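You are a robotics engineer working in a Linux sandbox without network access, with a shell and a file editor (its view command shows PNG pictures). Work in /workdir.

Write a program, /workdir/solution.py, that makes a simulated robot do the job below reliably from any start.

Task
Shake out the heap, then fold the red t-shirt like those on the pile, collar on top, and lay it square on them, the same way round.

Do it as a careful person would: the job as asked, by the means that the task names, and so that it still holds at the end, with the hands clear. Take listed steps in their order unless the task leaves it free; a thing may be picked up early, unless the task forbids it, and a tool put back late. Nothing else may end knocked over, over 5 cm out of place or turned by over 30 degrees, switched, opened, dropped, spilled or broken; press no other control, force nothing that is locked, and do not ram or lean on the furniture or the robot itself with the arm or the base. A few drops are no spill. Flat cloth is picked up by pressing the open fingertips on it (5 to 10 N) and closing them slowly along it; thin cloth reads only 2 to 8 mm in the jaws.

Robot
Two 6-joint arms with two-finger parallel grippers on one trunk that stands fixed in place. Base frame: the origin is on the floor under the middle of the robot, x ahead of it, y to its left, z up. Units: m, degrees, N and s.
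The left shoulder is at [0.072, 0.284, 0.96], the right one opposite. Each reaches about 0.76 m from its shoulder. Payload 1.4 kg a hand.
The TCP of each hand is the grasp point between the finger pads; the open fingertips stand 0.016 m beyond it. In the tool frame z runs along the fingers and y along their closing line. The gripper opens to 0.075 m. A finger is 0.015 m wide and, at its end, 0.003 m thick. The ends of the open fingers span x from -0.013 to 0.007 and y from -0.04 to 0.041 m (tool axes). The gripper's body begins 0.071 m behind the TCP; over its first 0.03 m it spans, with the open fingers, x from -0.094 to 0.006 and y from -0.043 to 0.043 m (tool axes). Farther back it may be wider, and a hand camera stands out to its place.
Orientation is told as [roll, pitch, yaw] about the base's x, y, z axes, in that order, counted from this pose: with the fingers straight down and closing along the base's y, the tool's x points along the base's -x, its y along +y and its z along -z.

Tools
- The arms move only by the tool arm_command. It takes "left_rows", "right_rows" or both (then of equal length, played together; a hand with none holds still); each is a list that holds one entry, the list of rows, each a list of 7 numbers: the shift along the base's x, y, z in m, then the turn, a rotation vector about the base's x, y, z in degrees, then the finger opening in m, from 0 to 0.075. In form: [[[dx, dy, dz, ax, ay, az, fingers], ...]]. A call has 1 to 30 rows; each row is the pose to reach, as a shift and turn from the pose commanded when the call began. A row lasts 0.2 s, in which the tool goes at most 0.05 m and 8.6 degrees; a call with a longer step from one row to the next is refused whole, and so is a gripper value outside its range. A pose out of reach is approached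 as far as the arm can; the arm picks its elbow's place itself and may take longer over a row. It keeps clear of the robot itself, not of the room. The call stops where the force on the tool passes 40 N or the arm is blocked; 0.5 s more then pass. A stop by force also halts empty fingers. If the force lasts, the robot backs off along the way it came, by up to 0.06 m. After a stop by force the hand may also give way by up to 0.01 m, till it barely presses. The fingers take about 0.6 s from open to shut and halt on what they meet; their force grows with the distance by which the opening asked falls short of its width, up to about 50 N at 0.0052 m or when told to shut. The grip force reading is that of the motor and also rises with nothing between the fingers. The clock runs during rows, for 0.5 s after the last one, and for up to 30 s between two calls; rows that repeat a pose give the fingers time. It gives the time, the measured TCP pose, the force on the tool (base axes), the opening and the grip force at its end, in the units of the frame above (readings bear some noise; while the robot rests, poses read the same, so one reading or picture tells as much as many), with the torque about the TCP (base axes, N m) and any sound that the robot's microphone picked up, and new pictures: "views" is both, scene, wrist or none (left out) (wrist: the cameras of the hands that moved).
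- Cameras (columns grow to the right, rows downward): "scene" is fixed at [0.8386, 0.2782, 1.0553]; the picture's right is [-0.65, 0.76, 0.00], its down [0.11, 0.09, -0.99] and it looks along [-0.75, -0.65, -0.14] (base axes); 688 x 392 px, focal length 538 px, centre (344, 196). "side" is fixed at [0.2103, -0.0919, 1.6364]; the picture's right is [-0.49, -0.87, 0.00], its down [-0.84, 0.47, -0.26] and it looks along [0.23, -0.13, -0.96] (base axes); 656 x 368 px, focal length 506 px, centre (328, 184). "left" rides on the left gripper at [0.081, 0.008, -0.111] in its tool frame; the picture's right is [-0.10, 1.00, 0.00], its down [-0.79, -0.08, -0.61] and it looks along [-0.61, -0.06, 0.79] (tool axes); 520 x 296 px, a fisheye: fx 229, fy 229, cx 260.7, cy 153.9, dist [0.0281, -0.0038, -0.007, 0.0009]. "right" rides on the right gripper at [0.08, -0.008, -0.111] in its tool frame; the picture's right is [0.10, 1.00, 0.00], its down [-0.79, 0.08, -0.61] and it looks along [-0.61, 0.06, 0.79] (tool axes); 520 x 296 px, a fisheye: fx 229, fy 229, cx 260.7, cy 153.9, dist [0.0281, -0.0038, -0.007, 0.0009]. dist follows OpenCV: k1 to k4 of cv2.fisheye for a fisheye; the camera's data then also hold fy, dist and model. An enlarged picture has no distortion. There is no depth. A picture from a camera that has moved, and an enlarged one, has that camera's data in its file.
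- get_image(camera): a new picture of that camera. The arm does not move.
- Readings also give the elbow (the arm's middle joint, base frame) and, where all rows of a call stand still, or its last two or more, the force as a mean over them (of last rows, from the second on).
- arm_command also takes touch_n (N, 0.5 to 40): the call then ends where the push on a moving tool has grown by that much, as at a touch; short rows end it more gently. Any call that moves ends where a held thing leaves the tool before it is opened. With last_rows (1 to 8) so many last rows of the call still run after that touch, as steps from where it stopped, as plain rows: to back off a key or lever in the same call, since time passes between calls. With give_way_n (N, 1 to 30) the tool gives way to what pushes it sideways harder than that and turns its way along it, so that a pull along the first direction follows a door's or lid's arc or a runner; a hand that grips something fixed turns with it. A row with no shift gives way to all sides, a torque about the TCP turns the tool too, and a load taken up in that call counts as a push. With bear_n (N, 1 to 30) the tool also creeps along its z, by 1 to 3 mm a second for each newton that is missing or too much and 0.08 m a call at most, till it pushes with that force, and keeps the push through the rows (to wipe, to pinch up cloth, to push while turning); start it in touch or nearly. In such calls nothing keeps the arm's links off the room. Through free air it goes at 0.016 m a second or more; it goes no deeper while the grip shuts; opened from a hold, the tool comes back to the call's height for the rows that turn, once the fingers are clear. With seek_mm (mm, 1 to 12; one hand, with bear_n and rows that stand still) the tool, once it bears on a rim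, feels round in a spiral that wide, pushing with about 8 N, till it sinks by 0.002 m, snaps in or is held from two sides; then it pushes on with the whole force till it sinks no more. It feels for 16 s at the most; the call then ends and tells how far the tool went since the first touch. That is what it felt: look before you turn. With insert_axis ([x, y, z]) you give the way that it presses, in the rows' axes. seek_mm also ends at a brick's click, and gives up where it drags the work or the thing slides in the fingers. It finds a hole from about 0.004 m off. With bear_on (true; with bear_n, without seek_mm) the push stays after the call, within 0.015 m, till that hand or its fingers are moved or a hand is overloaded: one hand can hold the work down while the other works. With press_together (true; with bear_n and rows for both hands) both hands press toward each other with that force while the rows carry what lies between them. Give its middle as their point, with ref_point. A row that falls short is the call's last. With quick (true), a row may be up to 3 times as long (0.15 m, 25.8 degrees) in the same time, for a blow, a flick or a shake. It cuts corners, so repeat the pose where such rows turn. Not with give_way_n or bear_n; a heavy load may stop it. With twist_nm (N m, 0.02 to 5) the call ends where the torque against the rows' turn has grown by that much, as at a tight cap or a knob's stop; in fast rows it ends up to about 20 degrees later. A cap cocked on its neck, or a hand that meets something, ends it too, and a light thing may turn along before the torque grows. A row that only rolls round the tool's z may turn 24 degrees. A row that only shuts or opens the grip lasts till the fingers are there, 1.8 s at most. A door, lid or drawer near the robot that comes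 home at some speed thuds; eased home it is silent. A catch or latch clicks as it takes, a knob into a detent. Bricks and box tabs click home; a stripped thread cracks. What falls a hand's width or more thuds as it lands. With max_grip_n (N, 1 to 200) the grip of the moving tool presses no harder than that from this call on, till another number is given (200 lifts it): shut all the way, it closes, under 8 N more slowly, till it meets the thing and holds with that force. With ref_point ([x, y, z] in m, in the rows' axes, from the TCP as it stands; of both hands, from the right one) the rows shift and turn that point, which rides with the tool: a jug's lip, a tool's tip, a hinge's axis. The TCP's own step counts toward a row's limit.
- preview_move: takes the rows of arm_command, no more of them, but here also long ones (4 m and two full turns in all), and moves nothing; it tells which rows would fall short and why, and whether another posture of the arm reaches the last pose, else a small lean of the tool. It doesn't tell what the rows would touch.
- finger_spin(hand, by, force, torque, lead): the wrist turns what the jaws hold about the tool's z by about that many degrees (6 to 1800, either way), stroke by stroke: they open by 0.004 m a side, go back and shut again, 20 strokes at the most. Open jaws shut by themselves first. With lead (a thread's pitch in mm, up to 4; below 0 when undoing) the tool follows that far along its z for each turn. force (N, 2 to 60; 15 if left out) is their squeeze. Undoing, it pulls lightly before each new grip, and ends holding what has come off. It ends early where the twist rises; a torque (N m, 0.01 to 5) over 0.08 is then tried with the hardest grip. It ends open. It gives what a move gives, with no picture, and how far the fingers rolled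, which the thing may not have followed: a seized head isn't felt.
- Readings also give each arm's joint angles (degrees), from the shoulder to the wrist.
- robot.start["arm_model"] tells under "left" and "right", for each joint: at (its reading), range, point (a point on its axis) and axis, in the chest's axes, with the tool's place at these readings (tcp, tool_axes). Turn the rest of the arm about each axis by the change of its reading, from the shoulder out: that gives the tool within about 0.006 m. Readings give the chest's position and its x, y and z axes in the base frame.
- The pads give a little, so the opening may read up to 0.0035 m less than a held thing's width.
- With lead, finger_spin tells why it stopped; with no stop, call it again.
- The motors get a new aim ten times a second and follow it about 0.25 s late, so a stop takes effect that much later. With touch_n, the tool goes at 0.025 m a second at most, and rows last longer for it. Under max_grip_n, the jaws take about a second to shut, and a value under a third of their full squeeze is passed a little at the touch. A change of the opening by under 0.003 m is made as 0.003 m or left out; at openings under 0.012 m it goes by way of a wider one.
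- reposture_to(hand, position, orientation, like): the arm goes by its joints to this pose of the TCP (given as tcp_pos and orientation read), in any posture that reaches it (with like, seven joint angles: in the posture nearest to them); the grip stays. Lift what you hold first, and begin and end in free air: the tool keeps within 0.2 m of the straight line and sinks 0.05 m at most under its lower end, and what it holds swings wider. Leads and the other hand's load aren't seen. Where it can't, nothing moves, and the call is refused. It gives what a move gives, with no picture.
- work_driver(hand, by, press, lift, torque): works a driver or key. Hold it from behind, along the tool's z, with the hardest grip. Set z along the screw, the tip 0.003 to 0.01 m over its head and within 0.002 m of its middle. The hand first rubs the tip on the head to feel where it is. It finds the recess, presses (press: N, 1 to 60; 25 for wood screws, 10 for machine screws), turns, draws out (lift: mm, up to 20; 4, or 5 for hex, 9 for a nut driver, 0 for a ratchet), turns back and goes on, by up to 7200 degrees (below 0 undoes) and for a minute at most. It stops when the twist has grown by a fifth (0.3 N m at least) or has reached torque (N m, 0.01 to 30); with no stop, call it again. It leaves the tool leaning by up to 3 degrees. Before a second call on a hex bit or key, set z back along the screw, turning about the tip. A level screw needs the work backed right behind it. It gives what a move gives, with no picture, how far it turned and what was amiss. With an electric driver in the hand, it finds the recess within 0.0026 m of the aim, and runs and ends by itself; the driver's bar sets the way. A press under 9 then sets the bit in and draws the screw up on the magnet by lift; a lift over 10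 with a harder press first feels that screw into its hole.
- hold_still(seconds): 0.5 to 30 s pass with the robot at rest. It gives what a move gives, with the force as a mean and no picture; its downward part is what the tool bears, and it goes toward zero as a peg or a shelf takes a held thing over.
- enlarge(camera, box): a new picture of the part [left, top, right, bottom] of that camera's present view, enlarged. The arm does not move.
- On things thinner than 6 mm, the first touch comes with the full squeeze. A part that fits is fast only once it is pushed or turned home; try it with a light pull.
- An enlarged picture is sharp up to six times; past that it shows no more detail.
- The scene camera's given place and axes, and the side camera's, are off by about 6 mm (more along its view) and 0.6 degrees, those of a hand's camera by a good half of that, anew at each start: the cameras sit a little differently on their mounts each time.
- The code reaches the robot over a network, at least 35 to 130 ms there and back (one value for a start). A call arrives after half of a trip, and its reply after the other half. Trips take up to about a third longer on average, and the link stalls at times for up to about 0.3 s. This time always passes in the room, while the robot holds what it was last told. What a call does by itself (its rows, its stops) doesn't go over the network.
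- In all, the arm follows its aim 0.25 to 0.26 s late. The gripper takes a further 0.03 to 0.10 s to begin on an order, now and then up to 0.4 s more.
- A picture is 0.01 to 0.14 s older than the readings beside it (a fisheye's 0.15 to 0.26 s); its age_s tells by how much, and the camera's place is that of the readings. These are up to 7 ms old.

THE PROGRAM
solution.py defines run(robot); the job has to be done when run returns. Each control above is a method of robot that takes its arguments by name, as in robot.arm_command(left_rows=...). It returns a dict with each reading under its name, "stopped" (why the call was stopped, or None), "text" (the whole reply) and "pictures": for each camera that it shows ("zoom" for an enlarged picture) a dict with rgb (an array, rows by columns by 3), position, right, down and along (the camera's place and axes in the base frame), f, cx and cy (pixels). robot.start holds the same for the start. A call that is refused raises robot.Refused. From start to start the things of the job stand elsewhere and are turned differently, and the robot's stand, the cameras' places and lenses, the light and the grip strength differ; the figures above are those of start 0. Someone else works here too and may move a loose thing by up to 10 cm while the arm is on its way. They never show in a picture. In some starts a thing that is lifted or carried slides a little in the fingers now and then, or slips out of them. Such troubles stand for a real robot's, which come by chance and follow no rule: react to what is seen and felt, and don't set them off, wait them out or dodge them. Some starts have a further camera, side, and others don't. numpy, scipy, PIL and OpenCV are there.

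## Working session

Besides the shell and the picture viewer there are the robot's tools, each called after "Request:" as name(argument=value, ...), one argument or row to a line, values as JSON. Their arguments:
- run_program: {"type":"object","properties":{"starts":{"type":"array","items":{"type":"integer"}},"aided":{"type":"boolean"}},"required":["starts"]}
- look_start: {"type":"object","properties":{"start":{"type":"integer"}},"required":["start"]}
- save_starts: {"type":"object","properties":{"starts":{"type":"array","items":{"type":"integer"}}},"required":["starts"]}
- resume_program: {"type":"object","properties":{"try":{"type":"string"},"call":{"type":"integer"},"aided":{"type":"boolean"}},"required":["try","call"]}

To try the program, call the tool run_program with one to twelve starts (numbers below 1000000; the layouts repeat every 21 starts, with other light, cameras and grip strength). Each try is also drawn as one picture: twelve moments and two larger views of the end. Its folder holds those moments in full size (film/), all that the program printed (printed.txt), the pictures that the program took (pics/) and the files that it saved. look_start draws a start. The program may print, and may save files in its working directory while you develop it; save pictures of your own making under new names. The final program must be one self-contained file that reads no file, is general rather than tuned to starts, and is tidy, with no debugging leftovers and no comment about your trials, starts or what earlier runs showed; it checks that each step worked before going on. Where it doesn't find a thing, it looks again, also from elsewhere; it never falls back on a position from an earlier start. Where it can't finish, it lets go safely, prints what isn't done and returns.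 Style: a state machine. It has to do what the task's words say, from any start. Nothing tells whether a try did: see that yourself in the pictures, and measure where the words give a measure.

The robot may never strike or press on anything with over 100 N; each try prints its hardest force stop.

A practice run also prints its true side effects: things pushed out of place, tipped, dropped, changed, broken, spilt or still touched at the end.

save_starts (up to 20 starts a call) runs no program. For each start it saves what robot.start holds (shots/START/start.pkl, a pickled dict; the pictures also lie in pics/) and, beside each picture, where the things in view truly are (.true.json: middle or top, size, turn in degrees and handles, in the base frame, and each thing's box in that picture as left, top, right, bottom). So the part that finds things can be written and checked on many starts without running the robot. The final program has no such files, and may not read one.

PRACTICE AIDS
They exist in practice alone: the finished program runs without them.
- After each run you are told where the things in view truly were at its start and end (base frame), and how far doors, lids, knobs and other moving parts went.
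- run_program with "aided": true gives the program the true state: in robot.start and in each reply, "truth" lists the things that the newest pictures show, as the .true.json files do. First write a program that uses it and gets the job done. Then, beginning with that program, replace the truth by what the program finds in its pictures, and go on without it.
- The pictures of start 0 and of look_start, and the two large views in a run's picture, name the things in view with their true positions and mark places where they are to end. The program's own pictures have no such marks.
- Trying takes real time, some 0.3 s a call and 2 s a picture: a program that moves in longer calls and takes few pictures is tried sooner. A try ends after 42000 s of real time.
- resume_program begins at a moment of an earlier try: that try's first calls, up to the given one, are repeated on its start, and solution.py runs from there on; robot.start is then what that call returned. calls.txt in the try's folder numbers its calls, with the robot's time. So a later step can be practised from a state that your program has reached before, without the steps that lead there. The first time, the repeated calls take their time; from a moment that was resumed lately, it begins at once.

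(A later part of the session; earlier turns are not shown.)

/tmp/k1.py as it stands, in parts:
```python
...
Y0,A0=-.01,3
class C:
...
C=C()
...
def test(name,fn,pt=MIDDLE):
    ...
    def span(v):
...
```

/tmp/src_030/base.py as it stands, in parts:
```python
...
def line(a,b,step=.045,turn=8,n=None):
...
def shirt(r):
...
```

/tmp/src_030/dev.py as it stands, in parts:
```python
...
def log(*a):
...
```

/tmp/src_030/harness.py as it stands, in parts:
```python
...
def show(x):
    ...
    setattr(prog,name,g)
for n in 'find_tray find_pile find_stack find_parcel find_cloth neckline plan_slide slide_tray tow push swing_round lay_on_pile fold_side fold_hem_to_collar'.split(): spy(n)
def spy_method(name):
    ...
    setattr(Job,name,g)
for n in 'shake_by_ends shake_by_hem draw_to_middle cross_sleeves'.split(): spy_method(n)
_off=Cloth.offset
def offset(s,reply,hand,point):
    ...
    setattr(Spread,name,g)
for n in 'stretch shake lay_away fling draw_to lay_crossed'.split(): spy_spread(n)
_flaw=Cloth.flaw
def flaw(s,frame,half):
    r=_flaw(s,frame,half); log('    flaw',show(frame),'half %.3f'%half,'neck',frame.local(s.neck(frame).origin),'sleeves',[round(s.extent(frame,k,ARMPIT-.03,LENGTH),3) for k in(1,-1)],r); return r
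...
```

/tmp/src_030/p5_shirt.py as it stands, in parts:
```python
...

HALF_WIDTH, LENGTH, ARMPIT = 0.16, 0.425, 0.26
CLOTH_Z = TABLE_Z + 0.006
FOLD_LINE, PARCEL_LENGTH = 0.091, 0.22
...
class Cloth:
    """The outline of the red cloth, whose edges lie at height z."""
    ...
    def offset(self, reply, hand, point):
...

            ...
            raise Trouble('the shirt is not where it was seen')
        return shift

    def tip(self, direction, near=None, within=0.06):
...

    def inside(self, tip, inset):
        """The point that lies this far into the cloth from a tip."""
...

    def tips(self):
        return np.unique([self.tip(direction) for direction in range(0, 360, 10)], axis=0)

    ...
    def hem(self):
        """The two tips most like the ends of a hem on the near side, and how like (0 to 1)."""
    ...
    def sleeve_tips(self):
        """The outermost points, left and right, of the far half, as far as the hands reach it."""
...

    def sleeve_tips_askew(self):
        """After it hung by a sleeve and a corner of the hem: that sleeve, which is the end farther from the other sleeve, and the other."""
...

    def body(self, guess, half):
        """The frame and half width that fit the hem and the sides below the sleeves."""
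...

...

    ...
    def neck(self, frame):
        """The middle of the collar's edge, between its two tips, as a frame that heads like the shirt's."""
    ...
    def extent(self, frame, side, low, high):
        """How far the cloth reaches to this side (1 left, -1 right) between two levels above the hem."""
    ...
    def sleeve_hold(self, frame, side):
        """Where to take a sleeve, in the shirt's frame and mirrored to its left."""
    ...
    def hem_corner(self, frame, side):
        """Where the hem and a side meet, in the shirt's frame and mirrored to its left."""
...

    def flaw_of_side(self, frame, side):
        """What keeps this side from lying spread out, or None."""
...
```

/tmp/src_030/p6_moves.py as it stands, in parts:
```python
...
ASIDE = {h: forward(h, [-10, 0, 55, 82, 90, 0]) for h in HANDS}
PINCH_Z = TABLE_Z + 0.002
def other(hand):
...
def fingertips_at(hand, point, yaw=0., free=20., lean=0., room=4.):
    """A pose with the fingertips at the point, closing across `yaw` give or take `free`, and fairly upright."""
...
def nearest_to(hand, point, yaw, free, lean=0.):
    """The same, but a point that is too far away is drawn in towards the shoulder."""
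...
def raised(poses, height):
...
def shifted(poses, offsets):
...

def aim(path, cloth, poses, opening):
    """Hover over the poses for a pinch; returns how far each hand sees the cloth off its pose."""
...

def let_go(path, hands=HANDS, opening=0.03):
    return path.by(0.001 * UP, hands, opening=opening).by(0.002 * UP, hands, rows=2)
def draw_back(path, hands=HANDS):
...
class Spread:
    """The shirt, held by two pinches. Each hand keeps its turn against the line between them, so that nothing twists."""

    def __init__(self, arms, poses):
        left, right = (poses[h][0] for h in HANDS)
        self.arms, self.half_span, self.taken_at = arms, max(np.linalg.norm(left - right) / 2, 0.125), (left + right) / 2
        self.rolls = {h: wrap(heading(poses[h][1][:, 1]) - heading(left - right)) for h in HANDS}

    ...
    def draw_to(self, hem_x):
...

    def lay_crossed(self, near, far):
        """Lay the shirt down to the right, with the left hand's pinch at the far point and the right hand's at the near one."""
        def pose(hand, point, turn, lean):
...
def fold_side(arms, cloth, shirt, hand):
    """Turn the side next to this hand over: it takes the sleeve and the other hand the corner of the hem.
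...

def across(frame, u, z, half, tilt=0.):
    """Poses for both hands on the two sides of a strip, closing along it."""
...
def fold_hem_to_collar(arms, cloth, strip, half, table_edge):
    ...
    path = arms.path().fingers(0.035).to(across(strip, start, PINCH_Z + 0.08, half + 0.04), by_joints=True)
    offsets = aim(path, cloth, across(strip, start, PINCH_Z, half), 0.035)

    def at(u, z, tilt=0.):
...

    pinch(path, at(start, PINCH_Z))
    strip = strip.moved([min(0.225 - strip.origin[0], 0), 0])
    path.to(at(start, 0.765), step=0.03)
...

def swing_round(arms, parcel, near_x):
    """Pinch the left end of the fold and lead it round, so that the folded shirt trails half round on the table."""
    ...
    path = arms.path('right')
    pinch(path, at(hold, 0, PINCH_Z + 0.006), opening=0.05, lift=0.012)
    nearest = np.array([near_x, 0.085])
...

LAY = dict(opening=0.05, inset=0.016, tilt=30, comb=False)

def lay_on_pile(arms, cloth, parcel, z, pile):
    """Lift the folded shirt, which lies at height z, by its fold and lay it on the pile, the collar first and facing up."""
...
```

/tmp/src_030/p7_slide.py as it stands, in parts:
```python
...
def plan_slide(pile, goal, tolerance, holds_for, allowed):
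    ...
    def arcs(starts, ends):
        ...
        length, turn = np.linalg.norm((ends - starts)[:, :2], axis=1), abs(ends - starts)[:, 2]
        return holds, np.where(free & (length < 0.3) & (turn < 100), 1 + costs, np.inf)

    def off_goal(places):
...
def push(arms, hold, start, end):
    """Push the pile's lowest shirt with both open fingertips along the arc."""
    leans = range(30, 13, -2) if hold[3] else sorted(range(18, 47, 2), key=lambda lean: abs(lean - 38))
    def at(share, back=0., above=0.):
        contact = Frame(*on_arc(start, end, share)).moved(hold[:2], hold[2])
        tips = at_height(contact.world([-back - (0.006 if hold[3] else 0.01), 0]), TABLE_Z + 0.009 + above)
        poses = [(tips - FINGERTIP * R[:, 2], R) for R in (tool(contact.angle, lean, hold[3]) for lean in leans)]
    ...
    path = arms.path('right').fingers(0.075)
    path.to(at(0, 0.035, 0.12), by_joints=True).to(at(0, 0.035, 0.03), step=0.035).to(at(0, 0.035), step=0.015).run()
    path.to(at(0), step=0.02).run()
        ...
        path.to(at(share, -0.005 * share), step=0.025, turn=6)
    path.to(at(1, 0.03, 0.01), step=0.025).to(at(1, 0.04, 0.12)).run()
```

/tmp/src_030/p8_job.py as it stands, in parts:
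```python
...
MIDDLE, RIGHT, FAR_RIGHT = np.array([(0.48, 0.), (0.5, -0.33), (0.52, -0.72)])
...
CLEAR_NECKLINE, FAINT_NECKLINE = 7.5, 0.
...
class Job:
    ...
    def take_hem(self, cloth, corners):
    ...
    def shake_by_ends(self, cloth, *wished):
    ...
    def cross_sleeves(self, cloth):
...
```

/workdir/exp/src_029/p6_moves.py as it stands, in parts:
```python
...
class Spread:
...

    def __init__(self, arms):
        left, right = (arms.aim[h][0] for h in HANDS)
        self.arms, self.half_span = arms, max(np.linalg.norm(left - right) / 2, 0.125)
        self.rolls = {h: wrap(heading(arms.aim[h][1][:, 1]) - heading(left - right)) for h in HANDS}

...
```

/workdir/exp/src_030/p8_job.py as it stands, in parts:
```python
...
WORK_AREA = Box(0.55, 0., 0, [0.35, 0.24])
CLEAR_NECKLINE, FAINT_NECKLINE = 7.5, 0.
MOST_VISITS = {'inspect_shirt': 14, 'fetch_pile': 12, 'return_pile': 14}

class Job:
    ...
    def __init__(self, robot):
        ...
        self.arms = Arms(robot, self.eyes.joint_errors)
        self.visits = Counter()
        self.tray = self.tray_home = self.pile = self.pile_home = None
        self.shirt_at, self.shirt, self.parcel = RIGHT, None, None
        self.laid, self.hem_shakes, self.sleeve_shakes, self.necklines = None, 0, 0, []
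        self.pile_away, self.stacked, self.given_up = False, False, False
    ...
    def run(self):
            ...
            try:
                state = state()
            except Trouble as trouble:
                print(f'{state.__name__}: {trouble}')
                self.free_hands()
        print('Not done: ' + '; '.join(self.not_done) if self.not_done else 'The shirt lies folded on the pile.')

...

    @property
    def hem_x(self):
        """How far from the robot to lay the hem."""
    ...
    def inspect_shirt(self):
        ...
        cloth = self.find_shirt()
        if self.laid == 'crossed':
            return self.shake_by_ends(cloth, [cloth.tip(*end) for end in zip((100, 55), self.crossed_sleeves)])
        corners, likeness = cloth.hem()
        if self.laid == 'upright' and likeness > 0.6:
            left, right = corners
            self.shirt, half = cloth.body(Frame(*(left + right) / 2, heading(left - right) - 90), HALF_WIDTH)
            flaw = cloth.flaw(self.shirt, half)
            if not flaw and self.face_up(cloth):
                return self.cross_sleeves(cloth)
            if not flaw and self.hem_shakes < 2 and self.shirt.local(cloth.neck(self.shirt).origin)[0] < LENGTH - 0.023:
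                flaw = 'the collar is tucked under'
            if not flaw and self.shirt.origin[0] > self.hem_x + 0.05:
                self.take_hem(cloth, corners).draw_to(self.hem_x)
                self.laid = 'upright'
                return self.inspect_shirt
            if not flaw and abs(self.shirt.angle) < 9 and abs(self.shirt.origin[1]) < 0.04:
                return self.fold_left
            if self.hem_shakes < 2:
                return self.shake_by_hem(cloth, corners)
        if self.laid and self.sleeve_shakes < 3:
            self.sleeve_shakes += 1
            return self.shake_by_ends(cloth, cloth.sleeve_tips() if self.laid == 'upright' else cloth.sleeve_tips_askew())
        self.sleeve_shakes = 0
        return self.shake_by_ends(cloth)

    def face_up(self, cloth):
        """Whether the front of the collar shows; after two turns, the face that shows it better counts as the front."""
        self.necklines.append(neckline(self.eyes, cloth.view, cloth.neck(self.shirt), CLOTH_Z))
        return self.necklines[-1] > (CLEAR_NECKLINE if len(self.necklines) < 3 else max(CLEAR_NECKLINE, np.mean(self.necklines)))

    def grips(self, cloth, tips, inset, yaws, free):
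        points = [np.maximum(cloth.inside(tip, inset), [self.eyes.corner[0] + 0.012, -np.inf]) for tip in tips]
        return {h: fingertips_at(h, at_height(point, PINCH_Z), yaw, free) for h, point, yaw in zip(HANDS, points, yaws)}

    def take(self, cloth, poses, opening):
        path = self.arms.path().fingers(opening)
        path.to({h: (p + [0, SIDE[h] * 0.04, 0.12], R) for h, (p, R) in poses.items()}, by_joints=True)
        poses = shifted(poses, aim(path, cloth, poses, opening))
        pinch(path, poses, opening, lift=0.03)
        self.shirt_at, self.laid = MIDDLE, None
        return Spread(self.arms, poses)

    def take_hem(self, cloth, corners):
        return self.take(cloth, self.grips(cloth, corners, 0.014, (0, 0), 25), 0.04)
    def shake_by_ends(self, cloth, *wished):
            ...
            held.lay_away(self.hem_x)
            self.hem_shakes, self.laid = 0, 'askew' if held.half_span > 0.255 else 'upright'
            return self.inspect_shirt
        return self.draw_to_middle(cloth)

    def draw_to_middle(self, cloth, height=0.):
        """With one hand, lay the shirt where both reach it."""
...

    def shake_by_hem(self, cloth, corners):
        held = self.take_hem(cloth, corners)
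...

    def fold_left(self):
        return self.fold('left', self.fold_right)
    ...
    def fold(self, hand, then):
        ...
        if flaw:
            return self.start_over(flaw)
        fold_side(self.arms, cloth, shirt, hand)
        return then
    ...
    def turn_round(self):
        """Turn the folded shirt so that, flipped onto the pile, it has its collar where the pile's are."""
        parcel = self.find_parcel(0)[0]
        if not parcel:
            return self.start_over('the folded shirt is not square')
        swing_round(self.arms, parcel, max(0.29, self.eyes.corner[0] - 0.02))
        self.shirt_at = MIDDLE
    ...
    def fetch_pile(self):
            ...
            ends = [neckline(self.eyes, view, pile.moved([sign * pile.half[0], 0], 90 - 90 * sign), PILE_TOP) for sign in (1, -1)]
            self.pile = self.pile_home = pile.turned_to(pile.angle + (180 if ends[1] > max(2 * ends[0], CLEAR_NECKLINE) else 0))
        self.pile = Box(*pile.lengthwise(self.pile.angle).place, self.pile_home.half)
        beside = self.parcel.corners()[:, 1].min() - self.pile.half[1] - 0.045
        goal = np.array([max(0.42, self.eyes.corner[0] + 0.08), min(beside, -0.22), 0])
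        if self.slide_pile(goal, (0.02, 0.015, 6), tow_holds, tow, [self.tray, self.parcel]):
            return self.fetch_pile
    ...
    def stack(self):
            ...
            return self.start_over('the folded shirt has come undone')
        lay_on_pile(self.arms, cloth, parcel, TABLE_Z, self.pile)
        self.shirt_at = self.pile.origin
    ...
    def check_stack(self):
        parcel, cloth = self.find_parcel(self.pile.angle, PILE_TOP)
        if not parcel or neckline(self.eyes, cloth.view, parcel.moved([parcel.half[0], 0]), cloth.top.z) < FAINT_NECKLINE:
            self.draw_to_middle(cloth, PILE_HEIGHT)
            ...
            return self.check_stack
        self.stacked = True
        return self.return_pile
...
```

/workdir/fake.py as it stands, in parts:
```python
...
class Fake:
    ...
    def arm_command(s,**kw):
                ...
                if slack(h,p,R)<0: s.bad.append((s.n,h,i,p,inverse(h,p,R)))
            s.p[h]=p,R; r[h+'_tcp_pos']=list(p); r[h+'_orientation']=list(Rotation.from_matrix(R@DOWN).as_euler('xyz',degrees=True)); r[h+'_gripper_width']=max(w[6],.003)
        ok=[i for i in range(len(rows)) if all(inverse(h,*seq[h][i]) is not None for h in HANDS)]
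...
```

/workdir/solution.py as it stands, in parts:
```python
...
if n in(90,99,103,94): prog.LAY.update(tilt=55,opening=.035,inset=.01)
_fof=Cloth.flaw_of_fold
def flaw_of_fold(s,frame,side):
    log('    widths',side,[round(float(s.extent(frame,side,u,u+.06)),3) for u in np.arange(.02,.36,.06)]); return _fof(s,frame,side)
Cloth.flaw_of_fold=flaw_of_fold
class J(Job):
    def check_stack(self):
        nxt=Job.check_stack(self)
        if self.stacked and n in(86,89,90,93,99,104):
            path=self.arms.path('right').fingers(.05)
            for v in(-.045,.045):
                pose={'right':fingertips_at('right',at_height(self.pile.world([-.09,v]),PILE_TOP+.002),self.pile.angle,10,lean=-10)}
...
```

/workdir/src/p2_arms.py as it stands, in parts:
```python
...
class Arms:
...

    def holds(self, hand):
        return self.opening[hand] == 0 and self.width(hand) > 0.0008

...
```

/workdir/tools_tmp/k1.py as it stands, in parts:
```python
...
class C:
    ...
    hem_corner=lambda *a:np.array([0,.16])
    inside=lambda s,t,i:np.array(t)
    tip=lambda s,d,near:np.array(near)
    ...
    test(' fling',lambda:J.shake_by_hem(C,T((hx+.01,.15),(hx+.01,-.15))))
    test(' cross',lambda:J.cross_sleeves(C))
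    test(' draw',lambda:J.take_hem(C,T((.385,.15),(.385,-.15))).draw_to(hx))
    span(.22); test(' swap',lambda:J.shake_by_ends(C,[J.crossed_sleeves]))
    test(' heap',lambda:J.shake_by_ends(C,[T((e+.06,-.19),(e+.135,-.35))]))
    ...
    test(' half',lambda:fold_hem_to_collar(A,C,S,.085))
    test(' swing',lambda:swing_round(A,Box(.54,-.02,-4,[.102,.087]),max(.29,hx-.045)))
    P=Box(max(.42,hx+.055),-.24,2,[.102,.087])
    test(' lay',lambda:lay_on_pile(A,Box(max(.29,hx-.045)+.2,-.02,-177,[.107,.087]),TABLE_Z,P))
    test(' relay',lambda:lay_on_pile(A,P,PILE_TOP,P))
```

View /workdir/view/a.jpg

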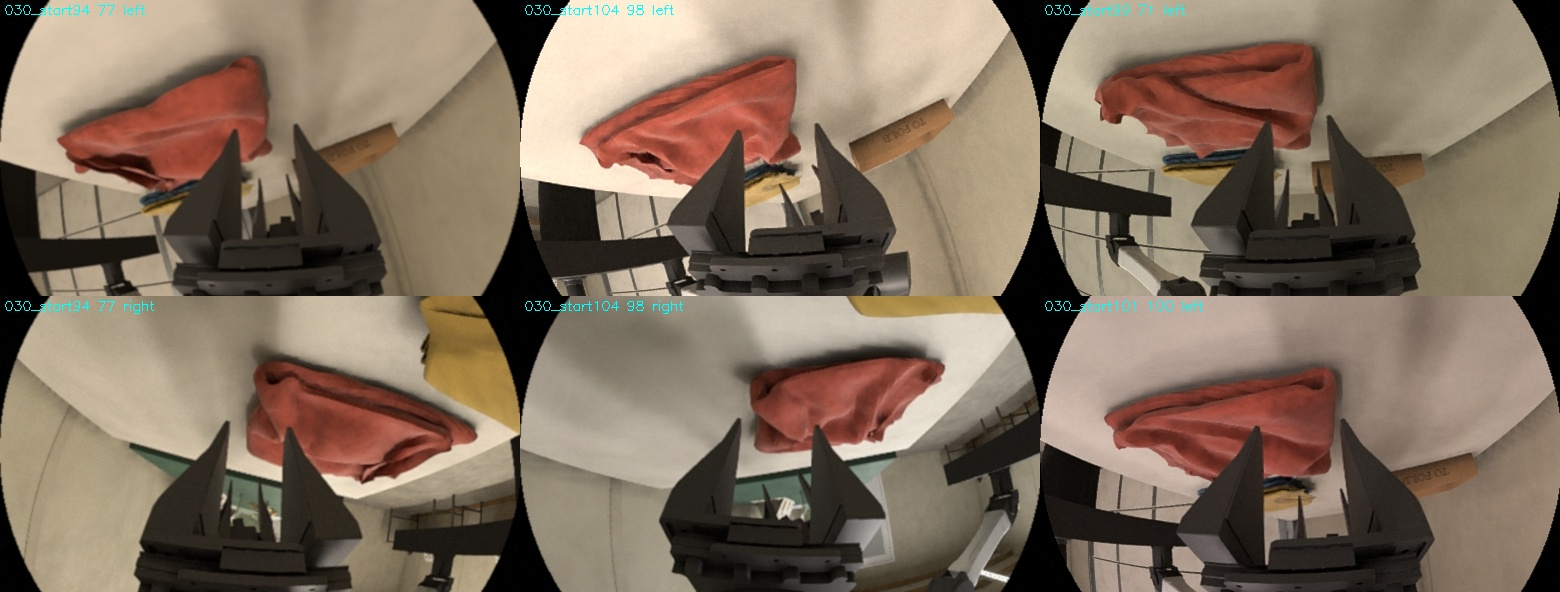

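```bash
cd /workdir; cat > /tmp/ed31a.py <<'E'
import sys; sys.path.insert(0,'/workdir')
from ed import edit
edit('p2_arms.py',("def holds(self, hand):\n        return self.opening[hand] == 0 and self.width(hand) > 0.0008",
 "def holds(self, hand, thickness=0.):\n        return self.opening[hand] == 0 and self.width(hand) > max(thickness, 0.0008)"))
edit('p5_shirt.py',
("        return shift\n","        return np.clip(shift, -0.01, 0.01)\n"),
(("    def inside(self, tip, inset):","    def tips(self):"),'''    def inward(self, point):
        """The direction that leads into the cloth from a point near its edge."""
        distances = np.linalg.norm(self.points - point[:2], axis=1)
        return unit(self.points[distances < distances.min() + 0.035].mean(0) - point[:2])

'''),
(("    def sleeve_tips_askew(self):","    def body("),'''    def sleeve_tips_askew(self, guess):
        """After it hung by one sleeve only: the other sleeve, which lies nearest, and one of the ends it hung by, the likelier first."""
        nearest = self.tip(180)
        ends = sorted(self.sleeve_tips(), key=lambda end: abs(np.linalg.norm(end - nearest) - SLEEVE_SPAN))
        return sorted([nearest, ends[guess % 2]], key=lambda tip: -tip[1])

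'''),
("HALF_WIDTH, LENGTH, ARMPIT = 0.16, 0.425, 0.26","HALF_WIDTH, LENGTH, ARMPIT, SLEEVE_SPAN = 0.16, 0.425, 0.26, 0.45"),
("    def flaw_of_side(self",'''    def fold_edge(self, parcel):
        """The middle of the folded shirt's fold, as a frame that heads away from the collar, and half the span to hold it by."""
        frame = parcel.moved([-parcel.half[0], 0], 180)
        left, right = (self.extent(frame, side, -0.06, -0.03) for side in (1, -1))
        middle, half = (left - right) / 2, np.clip((left + right) / 2 - 0.02, 0.07, 0.08)
        u, v = frame.local(self.outline).T
        ends = [(np.max(u[abs(v - end) < 0.006], initial=-0.03), end) for end in (middle + half - 0.005, middle - half + 0.005)]
        return frame.moved(np.mean(ends, 0), heading(np.subtract(*ends)) - 90), half

    def flaw_of_side(self'''))
edit('p6_moves.py',
(("def aim(path","def let_go("),'''def press_and_close(path, poses, opening, lift):
    """Press the open fingertips on the cloth, close them along it and raise it a little.

    The arm is soft, the more so the farther it reaches: how far it stays above its command tells how hard it presses.
    """
    arms, hands = path.arms, list(poses)

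    def by_reach(hand, values):
        return np.interp(np.linalg.norm((poses[hand][0] - BASE[hand])[:2]), [0.3, 0.5, 0.62], values)

    path.fingers(opening, hands).to(raised(poses, 0.05), by_joints=True).to(raised(poses, 0.012), step=0.02)
    path.to({h: (p - by_reach(h, [0.006, 0.011, 0.016]) * UP, R) for h, (p, R) in poses.items()}, rows=3).by(-0.0005 * UP, hands)
    try:
        path.run()
        missing = {h: by_reach(h, [0.008, 0.017, 0.026]) + arms.deeper[h] - arms.lag(h)[2] for h in hands}
        path.each_by({h: -np.clip(missing[h], -0.006, 0.014) * UP for h in hands})
        path.by(0.002 * UP, hands, opening=0.014, rows=3).by(0.001 * UP, hands, opening=0.).by(0.003 * UP, hands, rows=3)
        path.to(raised(poses, lift), step=0.02).run()
    except Trouble as trouble:
        for h in hands:
            arms.deeper[h] -= 0.003 * (h in str(trouble) and 'force' in str(trouble))
        raise


def pinch(path, cloth, poses, opening=0.035, lift=0.015, thickness=0.):
    """Hover, look and pinch; a hand that catches too little tries again farther into the cloth.

    Returns how far off its pose each hand saw the cloth.
    """
    arms, tips = path.arms, {h: p + FINGERTIP * R[:, 2] for h, (p, R) in poses.items()}
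    reply = path.fingers(opening, list(poses)).to(raised(poses, 0.05), by_joints=True).wait(2).run(views='wrist')
    offsets = {h: np.maximum(cloth.offset(reply, h, tips[h]), [-trunk_gap(*poses[h]), -np.inf]) for h in poses}
    for farther, least in ((0., thickness), (0.007, thickness), (0.014, 0.)):
        press_and_close(path, shifted(poses, {h: offsets[h] + farther * cloth.inward(tips[h]) for h in poses}), opening, lift)
        poses = {h: pose for h, pose in poses.items() if not arms.holds(h, least)}
        if not poses:
            return offsets
        for h in poses:
            arms.deeper[h] = min(arms.deeper[h] + 0.0015 * (not arms.holds(h)), 0.004)
        let_go(path, list(poses), opening)
    raise Trouble(f"the {' and the '.join(poses)} hand caught no cloth")


'''),
('''    def __init__(self, arms, poses):
        left, right = (poses[h][0] for h in HANDS)''','''    def __init__(self, arms):
        left, right = (arms.aim[h][0] for h in HANDS)'''),
("wrap(heading(poses[h][1][:, 1])","wrap(heading(arms.aim[h][1][:, 1])"),
(("\n    def lay_crossed(","def across("),'''

class Side:
    """A side of the spread shirt: the hand next to it takes the sleeve, and the other hand helps at the corner of the hem."""

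    def __init__(self, arms, cloth, shirt, hand):
        helper, sign = other(hand), SIDE[hand]
        self.path, self.cloth, self.shirt, self.hand, self.helper, self.sign = arms.path(), cloth, shirt, hand, helper, sign
        self.holds = {hand: cloth.sleeve_hold(shirt, sign), helper: cloth.hem_corner(shirt, sign) + [0.022, -0.012]}
        self.taken_up = {hand: np.interp(self.holds[hand][1], [0.175, 0.195], [0.046, 0.026]), helper: 0.012}
        self.offsets = {h: np.zeros(2) for h in HANDS}
        corner = at_height(shirt.world(self.holds[helper] * [1, sign]), PINCH_Z)
        self.upright = fingertips_at(helper, corner, shirt.angle, 20, room=8)[1]
        self.waiting = {hand: leaning(hand, [0.5, sign * 0.36, 0.92], 0, 15)}

    def pose(self, hand, point, angle):
        """The fingertips at the point, once the side has turned by this angle; the helper leans over with the cloth."""
        if hand == self.hand:
            return nearest_to(hand, point, self.shirt.angle - self.sign * min(angle / 6, 15), 15)
        axis = self.sign * at_height(towards(self.shirt.angle), 0)
        R = from_rotvec(np.interp(angle, [0, 60, 180], [0, 42, 50]) * axis) @ self.upright
        return point - FINGERTIP * R[:, 2], R

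    def at(self, hands, angle, above=0., beyond=0.):
        """Poses on the arc over the fold line."""
        def pose(hand):
            (u, v), c, s = self.holds[hand], np.cos(np.radians(angle)), np.sin(np.radians(angle))
            radius = v - FOLD_LINE - self.taken_up[hand] / 2
            point = self.shirt.world([u, self.sign * (v - radius * (1 - c) - beyond)]) + self.offsets[hand]
            return self.pose(hand, at_height(point, PINCH_Z + above + 0.7 * radius * s), angle)

        return {h: pose(h) for h in hands}

    def take(self):
        """The helper goes first: leaning over, it makes room for the other hand."""
        self.path.fingers(0.035).to({**self.waiting, **self.at([self.helper], 0, 0.12)}, by_joints=True)
        self.offsets.update(pinch(self.path, self.cloth, self.at([self.helper], 0), lift=0.012))
        self.path.to(self.at([self.helper], 60, 0.01))
        self.offsets.update(pinch(self.path, self.cloth, self.at([self.hand], 0), lift=0.012))
        return self.path.to(self.at(HANDS, 55, 0.01), step=0.035).to(self.at(HANDS, 90, 0.01), step=0.035)

    def fold(self):
        path = self.take().to(self.at(HANDS, 130, 0.01), step=0.035).to(self.at(HANDS, 165, 0.01), step=0.035)
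        let_go(path.to(self.at(HANDS, 180, 0.014, -0.003)), opening=0.025).to(self.at(HANDS, 180, 0.024, 0.013))
        path.to({**self.at([self.hand], 180, 0.084, 0.013), **self.at([self.helper], 180, 0.06, 0.08)}, step=0.03)
        path.to({**self.waiting, **self.at([self.helper], 180, 0.12, 0.15)}, by_joints=True).run()

    def turn_over(self, hem_x):
        """Lift the shirt by this side, carry it outward and lay it down on its other face, like a page."""
        def at(corner, sleeve):
            points = {self.helper: (hem_x + 0.03, *corner), self.hand: (0.6, *sleeve)}
            return {h: self.pose(h, np.multiply(point, [1, self.sign, 1]) + TABLE_Z * UP, 180) for h, point in points.items()}

        path = self.take().to(at((0.11, 0.2), (0.17, 0.26))).to(at((0.19, 0.33), (0.3, 0.42))).wait(2)
        for corner, sleeve in (((0.12, 0.3), (0.24, 0.36)), ((0., 0.19), (0.11, 0.21)), ((-0.14, 0.025), (-0.04, 0.03))):
            path.to(at(corner, sleeve), step=0.04)
        draw_back(let_go(path)).to({**self.waiting, self.helper: at((-0.22, 0.14), (0, 0.1))[self.helper]}, by_joints=True).run()


'''),
('''    offsets = aim(path, cloth, across(strip, start, PINCH_Z, half), 0.035)
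''','''    offsets = pinch(path, cloth, across(strip, start, PINCH_Z, half))
'''),
("    pinch(path, at(start, PINCH_Z))\n",""),
("def swing_round(arms, parcel, near_x):","def swing_round(arms, cloth, parcel, near_x):"),
("pinch(path, at(hold, 0, PINCH_Z + 0.006), opening=0.05, lift=0.012)","pinch(path, cloth, at(hold, 0, PINCH_Z + 0.006), opening=0.05, lift=0.012)"),
(("LAY = dict(",None),'''def lay_on_pile(arms, cloth, parcel, pile):
    """Lift the folded shirt by its fold and lay it on the pile, the collar first and facing up."""
    (fold, half), length = cloth.fold_edge(parcel), 2 * parcel.half[0] + 0.009
    path = arms.path().fingers(0.035).to(across(fold, -0.015, TABLE_Z + 0.09, half + 0.036, -15), by_joints=True)
    offsets = pinch(path, cloth, across(fold, -0.015, TABLE_Z + 0.008, half, -15), lift=0.02, thickness=0.003)

    def at(frame, u, z, tilt):
        return shifted(across(frame, u, z, half + 0.006, tilt), offsets)

    for u, height in ((-0.04, 0.13), (-0.1, 0.23), (-0.08, 0.28)):
        path.to(at(fold, u, TABLE_Z + height, 10), step=0.04)
    collar = pile.moved([length / 2, 0])
    path.to(at(collar, 0.04, PILE_TOP + length + 0.02, 10), step=0.04).wait(1)
    path.to(at(collar, 0.035, PILE_TOP + length - 0.01, 10), step=0.02).wait(2)
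    for angle in (20, 40, 60, 78, 90):
        c, s = abs(np.cos(np.radians(angle))), np.sin(np.radians(angle))
        path.to(at(collar, 0.035 - (length + 0.02) * s ** 1.35, PILE_TOP + 0.018 + (length - 0.028) * c ** 1.35, 10 + angle / 2), step=0.03)
    let_go(path.wait(2), opening=0.035).to(at(collar, -length - 0.015, PILE_TOP + 0.05, 55), step=0.02).by(0.06 * UP)
    path.by([0, 0.12, 0.04], ['left']).run()
'''))
edit('p7_slide.py',
('''        return holds, np.where(free & (length < 0.3) & (turn < 100), 1 + costs, np.inf)
''','''        inexact = (off_goal(ends) < 8) * (0.1 * length / tolerance[0]) ** 2
        return holds, np.where(free & (length < 0.3) & (turn < 100), 1 + costs + inexact, np.inf)
'''),
("TABLE_Z + 0.009 + above)","TABLE_Z - 0.003 + above)"),
('''    """Push the pile's lowest shirt with both open fingertips along the arc."""''','''    """Push the pile's lowest shirt along the arc, with both open fingertips sliding on the table."""'''),
("to(at(0, 0.035, 0.03), step=0.035)","to(at(0, 0.035, 0.04), step=0.035)"),
("path.to(at(1, 0.03, 0.01), step=0.025)","path.to(at(1, 0.03, 0.018), step=0.025)"))
edit('p8_job.py',
("CLEAR_NECKLINE, FAINT_NECKLINE = 7.5, 0.\nMOST_VISITS = {'inspect_shirt': 14,","CLEAR_NECKLINE = 6.8\nLEAST_HEM_LIKENESS = {'away': 0.6, 'upright': 0.6, 'turned': 0.4}  # by how the shirt was last laid down\nMOST_VISITS = {'inspect_shirt': 24,"),
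("self.laid, self.hem_shakes, self.sleeve_shakes, self.necklines = None, 0, 0, []","self.laid, self.hem_shakes, self.sleeve_shakes, self.turns = None, 0, 0, 0"),
("        self.visits = Counter()\n","        self.visits, self.troubles = Counter(), 0\n"),
("                state = state()\n","                state, self.troubles = state(), 0\n"),
("                print(f'{state.__name__}: {trouble}')\n","                print(f'{state.__name__}: {trouble}')\n                self.troubles += 1\n"),
(("        if self.laid == 'crossed':","    def take_hem("),'''        corners, likeness = cloth.hem()
        if likeness > LEAST_HEM_LIKENESS.get(self.laid, 1):
            left, right = corners
            self.shirt, half = cloth.body(Frame(*(left + right) / 2, heading(left - right) - 90), HALF_WIDTH)
            if not cloth.flaw(self.shirt, half) and abs(self.shirt.angle) < 9 and abs(self.shirt.origin[1]) < 0.04:
                if self.shirt.origin[0] > self.hem_x + 0.05:
                    return self.draw_nearer(cloth, corners)
                if self.face_up(cloth):
                    return self.turn_over(cloth)
                collar_shows = self.shirt.local(cloth.neck(self.shirt).origin)[0] > LENGTH - 0.023
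                if collar_shows or self.hem_shakes >= 2:
                    return self.fold_left
            if self.hem_shakes < 2:
                return self.shake_by_hem(cloth, corners)
        if self.laid and self.sleeve_shakes < 4:
            askew = self.laid == 'askew' or self.laid == 'away' and likeness < 0.6
            self.sleeve_shakes += 1
            return self.shake_by_ends(cloth, cloth.sleeve_tips_askew(self.sleeve_shakes - 1) if askew else cloth.sleeve_tips())
        self.sleeve_shakes = 0
        return self.shake_by_ends(cloth)

    def face_up(self, cloth):
        """Whether the front of the collar shows; with each turn of the shirt it has to show more clearly."""
        return neckline(self.eyes, cloth.view, cloth.neck(self.shirt), CLOTH_Z) > CLEAR_NECKLINE + 0.7 * min(self.turns, 3)

    def grips(self, cloth, tips, inset, yaws, free):
        """Poses just inside these tips, the farther in the more often it has gone wrong, and clear of the trunk."""
        def pose(hand, tip, yaw):
            x, y = tip + (inset + 0.005 * min(self.troubles, 4)) * cloth.inward(tip)
            x = max(x, self.eyes.corner[0] + 0.012, BASE[hand][0] + 0.275 * abs(y - BASE[hand][1]))
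            return fingertips_at(hand, (x, y, PINCH_Z), yaw, free)

        return {h: pose(h, tip, yaw) for h, tip, yaw in zip(HANDS, tips, yaws)}

    def take(self, cloth, poses, opening):
        path = self.arms.path().fingers(opening)
        path.to({h: (p + [0, SIDE[h] * 0.04, 0.12], R) for h, (p, R) in poses.items()}, by_joints=True)
        pinch(path, cloth, poses, opening, lift=0.03)
        self.shirt_at, self.laid = MIDDLE, None
        return Spread(self.arms)

'''),
("'askew' if held.half_span > 0.255 else 'upright'","'askew' if held.half_span > 0.255 else 'away'"),
(("    def draw_to_middle(","    def shake_by_hem("),'''    def move_to_middle(self, cloth, height=0.):
        """With one hand, lay the shirt where both reach it; from the pile it is lifted clear first."""
        hand = 'left' if self.shirt_at[1] > 0 else 'right'
        tip = cloth.tip(heading(np.array([self.hem_x, 0]) - self.shirt_at))
        point = at_height(tip + (0.012 + height / 2) * cloth.inward(tip), PINCH_Z + height)
        path = self.arms.path().to({other(hand): ASIDE[other(hand)]}, by_joints=True)
        pinch(path, cloth, {hand: fingertips_at(hand, point, heading(point - BASE[hand]), 60)}, lift=0.03)
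        goal = np.array([self.hem_x + 0.12, -SIDE[hand] * (0.12 if height else 0.06)])
        for place in (self.shirt_at, goal) if height else ():
            path.to({hand: leaning(hand, at_height(place, 1.2), heading(place - BASE[hand][:2]), 45)})
        path.to({hand: leaning(hand, at_height(goal, 0.79 + height), SIDE[hand] * -40)}, step=0.035)
        draw_back(let_go(path, [hand]), [hand]).run()
        self.shirt_at, self.laid = MIDDLE, None
        return self.inspect_shirt

'''),
("self.draw_to_middle(","self.move_to_middle("),
(("    @property\n    def crossed_sleeves","    def fold_left("),'''    def draw_nearer(self, cloth, corners):
        self.take_hem(cloth, corners).draw_to(self.hem_x)
        self.laid = 'upright'
        return self.inspect_shirt

    def turn_over(self, cloth):
        Side(self.arms, cloth, self.shirt, 'left').turn_over(self.hem_x)
        self.laid, self.hem_shakes, self.turns = 'turned', 0, self.turns + 1
        return self.inspect_shirt

    # ---- folding

    def start_over(self, flaw, laid=None):
        print(f'starting over: {flaw}')
        self.laid, self.hem_shakes, self.stacked = laid, 0, False
        return self.return_pile if self.pile_away else self.inspect_shirt

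'''),
('''            return self.start_over(flaw)
        fold_side(self.arms, cloth, shirt, hand)''','''            return self.start_over(flaw, 'upright')
        Side(self.arms, cloth, shirt, hand).fold()'''),
("            return self.start_over(flaw)\n","            return self.start_over(flaw, 'upright')\n"),
("        parcel = self.find_parcel(0)[0]\n","        parcel, cloth = self.find_parcel(0)\n"),
("swing_round(self.arms, parcel,","swing_round(self.arms, cloth, parcel,"),
("ends[1] > max(2 * ends[0], CLEAR_NECKLINE)","ends[1] > max(2 * ends[0], CLEAR_NECKLINE + 1)"),
("self.pile.half[1] - 0.045","self.pile.half[1] - 0.04"),
("min(beside, -0.22), 0])","min(beside, -0.215), 0])"),
("(0.02, 0.015, 6), tow_holds","(0.025, 0.02, 8), tow_holds"),
("lay_on_pile(self.arms, cloth, parcel, TABLE_Z, self.pile)","lay_on_pile(self.arms, cloth, parcel, self.pile)"),
(("        if not parcel or neckline(self.eyes, cloth.view, parcel","        self.stacked = True"),'''        if not parcel or abs(self.pile.local(parcel.corners()) - self.pile.local(self.pile.corners())).max() > 0.035:
            self.move_to_middle(cloth, PILE_HEIGHT)
            return self.start_over('the shirt does not lie square on the pile')
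'''))
E
python3 /tmp/ed31a.py && python3 build.py && python3 - <<'E'
import re
s=open('/workdir/src/harness.py').read()
s=s.replace("lay_on_pile fold_side fold_hem_to_collar","lay_on_pile fold_hem_to_collar").replace("draw_to_middle cross_sleeves","move_to_middle turn_over draw_nearer").replace("draw_to lay_crossed","draw_to")
s=s.replace("_flaw=Cloth.flaw\n","""_fof=Cloth.flaw_of_fold
def flaw_of_fold(s,frame,side):
    log('    widths',side,[round(float(s.extent(frame,side,u,u+.06)),3) for u in np.arange(.02,.36,.06)]); return _fof(s,frame,side)
Cloth.flaw_of_fold=flaw_of_fold
_side=Side.take
def take(s):
    log('  > fold_side . .',show(s.shirt),s.hand,s.holds); return _side(s)
Side.take=take
_flaw=Cloth.flaw
""")
open('/workdir/src/harness.py','w').write(s)
s=open('/tmp/k1.py').read()
s=s.replace("inside=lambda s,t,i:np.array(t)","inward=lambda s,t:np.array([1.,0])*0\n    fold_edge=lambda s,P:(P.moved([-P.half[0],0],180),.07)")
s=s.replace("    test(' cross',lambda:J.cross_sleeves(C))\n","    for C.v in(.17,.215): test(' page',lambda:J.turn_over(C))\n")
s=s.replace("span(.22); test(' swap',lambda:J.shake_by_ends(C,J.crossed_sleeves))","span(.22)")
s=s.replace("fold_side(A,C,Frame(hx,Y0,A0),h)","Side(A,C,Frame(hx,Y0,A0),h).fold()").replace("swing_round(A,Box","swing_round(A,C,Box").replace(",TABLE_Z,P))",",P))")
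s=s.replace("    test(' relay',lambda:lay_on_pile(A,C,P,PILE_TOP,P))","    C.tip=lambda d:P.world([-.1,.08]); J.shirt_at=P.origin; test(' off',lambda:J.move_to_middle(C,PILE_HEIGHT))")
open('/tmp/k1.py','w').write(s)
s=open('/workdir/fake.py').read().replace("max(w[6],.003)","max(w[6],.004)"); open('/workdir/fake.py','w').write(s)
E
time python3 /tmp/k1.py
```

```text
hem_x 0.295
 fling t 25  bad 0 [] []
 page t 35  bad 0 [] []
 page t 35  bad 0 [] []
 draw t 18  bad 0 [] []
 heap t 28  bad 0 [] []
 sleeves t 26  bad 0 [] []
 diag t 25  bad 0 [] []
 fold left t 29  bad 0 [] []
 fold right t 28  bad 0 [] []
 fold left t 30  bad 0 [] []
 fold right t 29  bad 0 [] []
 half t 18  bad 0 [] []
 swing t 23  bad 0 [] []
 lay t 23  bad 0 [] []
 off t 21  bad 0 [] []
hem_x 0.295
 fling t 25  bad 0 [] []
 page t 35  bad 0 [] []
 page t 35  bad 0 [] []
 draw t 18  bad 0 [] []
 heap t 28  bad 0 [] []
 sleeves t 26  bad 0 [] []
 diag t 25  bad 0 [] []
 fold left t 29  bad 0 [] []
 fold right t 28  bad 0 [] []
 fold left t 30  bad 0 [] []
 fold right t 29  bad 0 [] []
 half t 18  bad 0 [] []
 swing t 23  bad 0 [] []
 lay t 23  bad 0 [] []
 off t 21  bad 0 [] []
hem_x 0.315
 fling t 25  bad 0 [] []
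 page t 34  bad 0 [] []
 page t 34  bad 0 [] []
 draw t 18  bad 0 [] []
 heap t 28  bad 0 [] []
 sleeves t 26  bad 0 [] []
 diag t 25  bad 0 [] []
 fold left t 28  bad 0 [] []
 fold right t 28  bad 0 [] []
 fold left t 29  bad 0 [] []
 fold right t 29  bad 0 [] []
 half t 18  bad 0 [] []
 swing t 23  bad 0 [] []
 lay t 23  bad 0 [] []
 off t 21  bad 0 [] []
hem_x 0.365
 fling t 24  bad 0 [] []
 page t 34  bad 0 [] []
 page t 34  bad 0 [] []
 draw t 17  bad 0 [] []
 heap t 28  bad 0 [] []
 sleeves t 26  bad 0 [] []
 diag t 26  bad 0 [] []
 fold left t 28  bad 0 [] []
 fold right t 28  bad 0 [] []
 fold left t 29  bad 0 [] []
 fold right t 29  bad 0 [] []
 half t 18  bad 0 [] []
 swing t 23  bad 0 [] []
 lay t 23  bad 0 [] []
 off t 21  bad 0 [] []
hem_x 0.39
 fling t 24  bad 0 [] []
 page t 34  bad 0 [] []
 page t 34  bad 0 [] []
 draw t 17  bad 0 [] []
 heap t 28  bad 0 [] []
 sleeves t 27  bad 0 [] []
 diag t 26  bad 0 [] []
 fold left t 28  bad 0 [] []
 fold right t 28  bad 0 [] []
 fold left t 29  bad 0 [] []
 fold right t 29  bad 0 [] []
 half t 18  bad 0 [] []
 swing t 23  bad 0 [] []
 lay t 23  bad 0 [] []
 off t 21  bad 0 [] []
real	0m26.461s
user	0m26.065s
sys	0m0.131s
```

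```bash
cd /workdir; cat > /tmp/r2.py <<'E'
import sys; sys.path.insert(0,'/tmp')
from k1 import *
J.eyes.corner=np.array([.25,.35]); hx=J.hem_x; J.shirt=Frame(hx,0,0); C.v=.2
play=A.play
def spy(rows,**k):
    if len(rows['left'])>25:
        for i in range(0,len(rows['left']),2):
            t={h:rows[h][i][0]+FINGERTIP*rows[h][i][1][:,2] for h in HANDS}
            print(i,*[f"{t[h]} z{rows[h][i][1][:,2].round(2)}" for h in HANDS],'d %.3f'%np.linalg.norm(t['left']-t['right']),'gap %.3f'%arm_gap({h:rows[h][i][:2] for h in HANDS}),rows['left'][i][2])
    return play(rows,**k)
A.path().to({'left':ASIDE['left'],'right':viewpoint(MIDDLE)},by_joints=True,opening=0.).run()
A.play=spy; J.turn_over(C)
E
python3 /tmp/r2.py | tail -32; python3 /tmp/r1.py 030:86,030:93,030:94,030:99,030:101,030:103,030:104,029:71,029:73,029:79; cat /tmp/k4.py | head -40
```

```text
0 [0.615 0.18  0.781] z[ 0.37 -0.03 -0.93] [0.317 0.124 0.782] z[ 0.1   0.64 -0.76] d 0.303 gap 0.157 0.0
2 [0.615 0.132 0.813] z[ 0.43 -0.09 -0.9 ] [0.317 0.112 0.784] z[ 0.1   0.65 -0.75] d 0.300 gap 0.146 0.0
4 [0.612 0.117 0.855] z[ 0.49 -0.13 -0.86] [0.319 0.1   0.818] z[ 0.1   0.7  -0.71] d 0.296 gap 0.147 0.0
6 [0.606 0.144 0.928] z[ 0.56 -0.15 -0.82] [0.322 0.105 0.879] z[ 0.1   0.73 -0.68] d 0.291 gap 0.155 0.0
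8 [0.6  0.17 1.  ] z[ 0.62 -0.17 -0.77] [0.325 0.11  0.94 ] z[ 0.1   0.76 -0.65] d 0.288 gap 0.168 0.0
10 [0.552 0.213 1.053] z[ 0.66 -0.13 -0.74] [0.325 0.137 0.983] z[ 0.1   0.76 -0.65] d 0.250 gap 0.149 0.0
12 [0.504 0.257 1.107] z[ 0.69 -0.1  -0.72] [0.325 0.163 1.027] z[ 0.1   0.76 -0.65] d 0.217 gap 0.141 0.0
14 [0.456 0.3   1.16 ] z[ 0.72 -0.06 -0.69] [0.325 0.19  1.07 ] z[ 0.1   0.76 -0.65] d 0.193 gap 0.147 0.0
16 [0.456 0.3   1.16 ] z[ 0.72 -0.06 -0.69] [0.325 0.19  1.07 ] z[ 0.1   0.76 -0.65] d 0.193 gap 0.147 0.0
18 [0.515 0.264 1.12 ] z[ 0.7  -0.15 -0.69] [0.325 0.143 1.05 ] z[ 0.1   0.76 -0.65] d 0.236 gap 0.162 0.0
20 [0.554 0.223 1.075] z[ 0.68 -0.18 -0.71] [0.325 0.1   1.022] z[ 0.1   0.76 -0.65] d 0.265 gap 0.179 0.0
22 [0.572 0.178 1.025] z[ 0.65 -0.17 -0.74] [0.325 0.06  0.985] z[ 0.1   0.76 -0.65] d 0.277 gap 0.182 0.0
24 [0.591 0.133 0.975] z[ 0.61 -0.16 -0.77] [0.325 0.02  0.948] z[ 0.1   0.76 -0.65] d 0.290 gap 0.186 0.0
26 [0.6   0.085 0.92 ] z[ 0.59 -0.16 -0.79] [ 0.325 -0.023  0.902] z[ 0.1   0.76 -0.65] d 0.296 gap 0.188 0.0
28 [0.6   0.035 0.86 ] z[ 0.59 -0.16 -0.79] [ 0.325 -0.07   0.847] z[ 0.1   0.76 -0.65] d 0.295 gap 0.184 0.0
30 [ 0.6   -0.015  0.8  ] z[ 0.59 -0.16 -0.79] [ 0.325 -0.117  0.792] z[ 0.1   0.76 -0.65] d 0.293 gap 0.180 0.0
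32 [ 0.6   -0.04   0.771] z[ 0.59 -0.16 -0.79] [ 0.325 -0.14   0.766] z[ 0.1   0.76 -0.65] d 0.293 gap 0.178 0.03
34 [ 0.6   -0.04   0.773] z[ 0.59 -0.16 -0.79] [ 0.325 -0.14   0.768] z[ 0.1   0.76 -0.65] d 0.293 gap 0.178 0.03
36 [ 0.58  -0.035  0.813] z[ 0.59 -0.16 -0.79] [ 0.322 -0.165  0.803] z[ 0.1   0.76 -0.65] d 0.290 gap 0.192 0.03
38 [0.58  0.012 0.839] z[ 0.57 -0.12 -0.81] [ 0.321 -0.182  0.826] z[ 0.1   0.76 -0.65] d 0.324 gap 0.244 0.03
40 [0.588 0.101 0.852] z[ 0.5  -0.06 -0.86] [ 0.324 -0.191  0.837] z[ 0.1   0.75 -0.65] d 0.394 gap 0.327 0.03
42 [0.58  0.185 0.866] z[ 0.43 -0.01 -0.9 ] [ 0.325 -0.199  0.848] z[ 0.1   0.75 -0.65] d 0.461 gap 0.406 0.03
44 [0.558 0.262 0.881] z[ 0.35  0.01 -0.94] [ 0.326 -0.208  0.86 ] z[ 0.1   0.75 -0.65] d 0.524 gap 0.477 0.03
46 [0.524 0.33  0.896] z[ 0.28  0.01 -0.96] [ 0.325 -0.216  0.873] z[ 0.1   0.76 -0.65] d 0.582 gap 0.485 0.03
86 [  0.485   0.013 169.272] [  0.594  -0.007 350.575] 0.07
93 [  0.504   0.047 172.037] [  0.609   0.038 350.677] 0.07291384852336057
94 [  0.52    0.01  176.876] [  0.628   0.006 354.958] 0.07324327670280138
99 [  0.488   0.006 178.951] [  0.592   0.004 360.   ] 0.07
101 [  0.497   0.035 172.196] [  0.601   0.022 351.996] 0.07
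103 [  0.485   0.008 176.208] [  0.596   0.    355.891] 0.07
104 [  0.501   0.029 166.189] [  0.607   0.006 347.226] 0.07069140972046796
71 [  0.495   0.037 170.215] [  0.597   0.021 349.379] 0.07
73 [  0.53    0.045 175.299] [  0.629   0.04  352.968] 0.07
79 [   0.487   -0.011 -174.33 ] [ 0.592 -0.001  2.904] 0.07
import sys; sys.path.insert(0,'/tmp')
from k1 import *
from layouts import layout
B=[]; E={n:e for e,ns in {.2:(7,8,12,14,15),.25:(1,2,3,9,13,16,17,19),.3:(0,5,6,11,20),.35:(4,10),.4:(18,)}.items() for n in ns}
for n in range(21):
    T=layout(n); t=T.get('cardboard flat')
    if t: B.append((n,E[n],Box(*t['centre'][:2],t['yaw'],[.13,.1]).lengthwise(45)))
B+=[(99,.4,Box(x,y,a,[.13,.1])) for x in(.68,.72) for y in(.0,.14) for a in(60,90,120)]
for n,e,b in B:
    def go():
        t=b; o=[]
        for g in(Frame(min(e+.54,.79),-.39,0),b):
            for i in range(3):
                o.append(tray_grip(t,g) or 'stop'); t=slide_tray(A,t,g); A.path().to({'left':ASIDE['left'],'right':viewpoint(RIGHT)},by_joints=True).run()
                if np.allclose(t.place,g.place): break
        print([x if x=='stop' else x[0][0]+str(x[1][1]) for x in o],end=' ')
    test(f'{n} {b.place}',go)
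```

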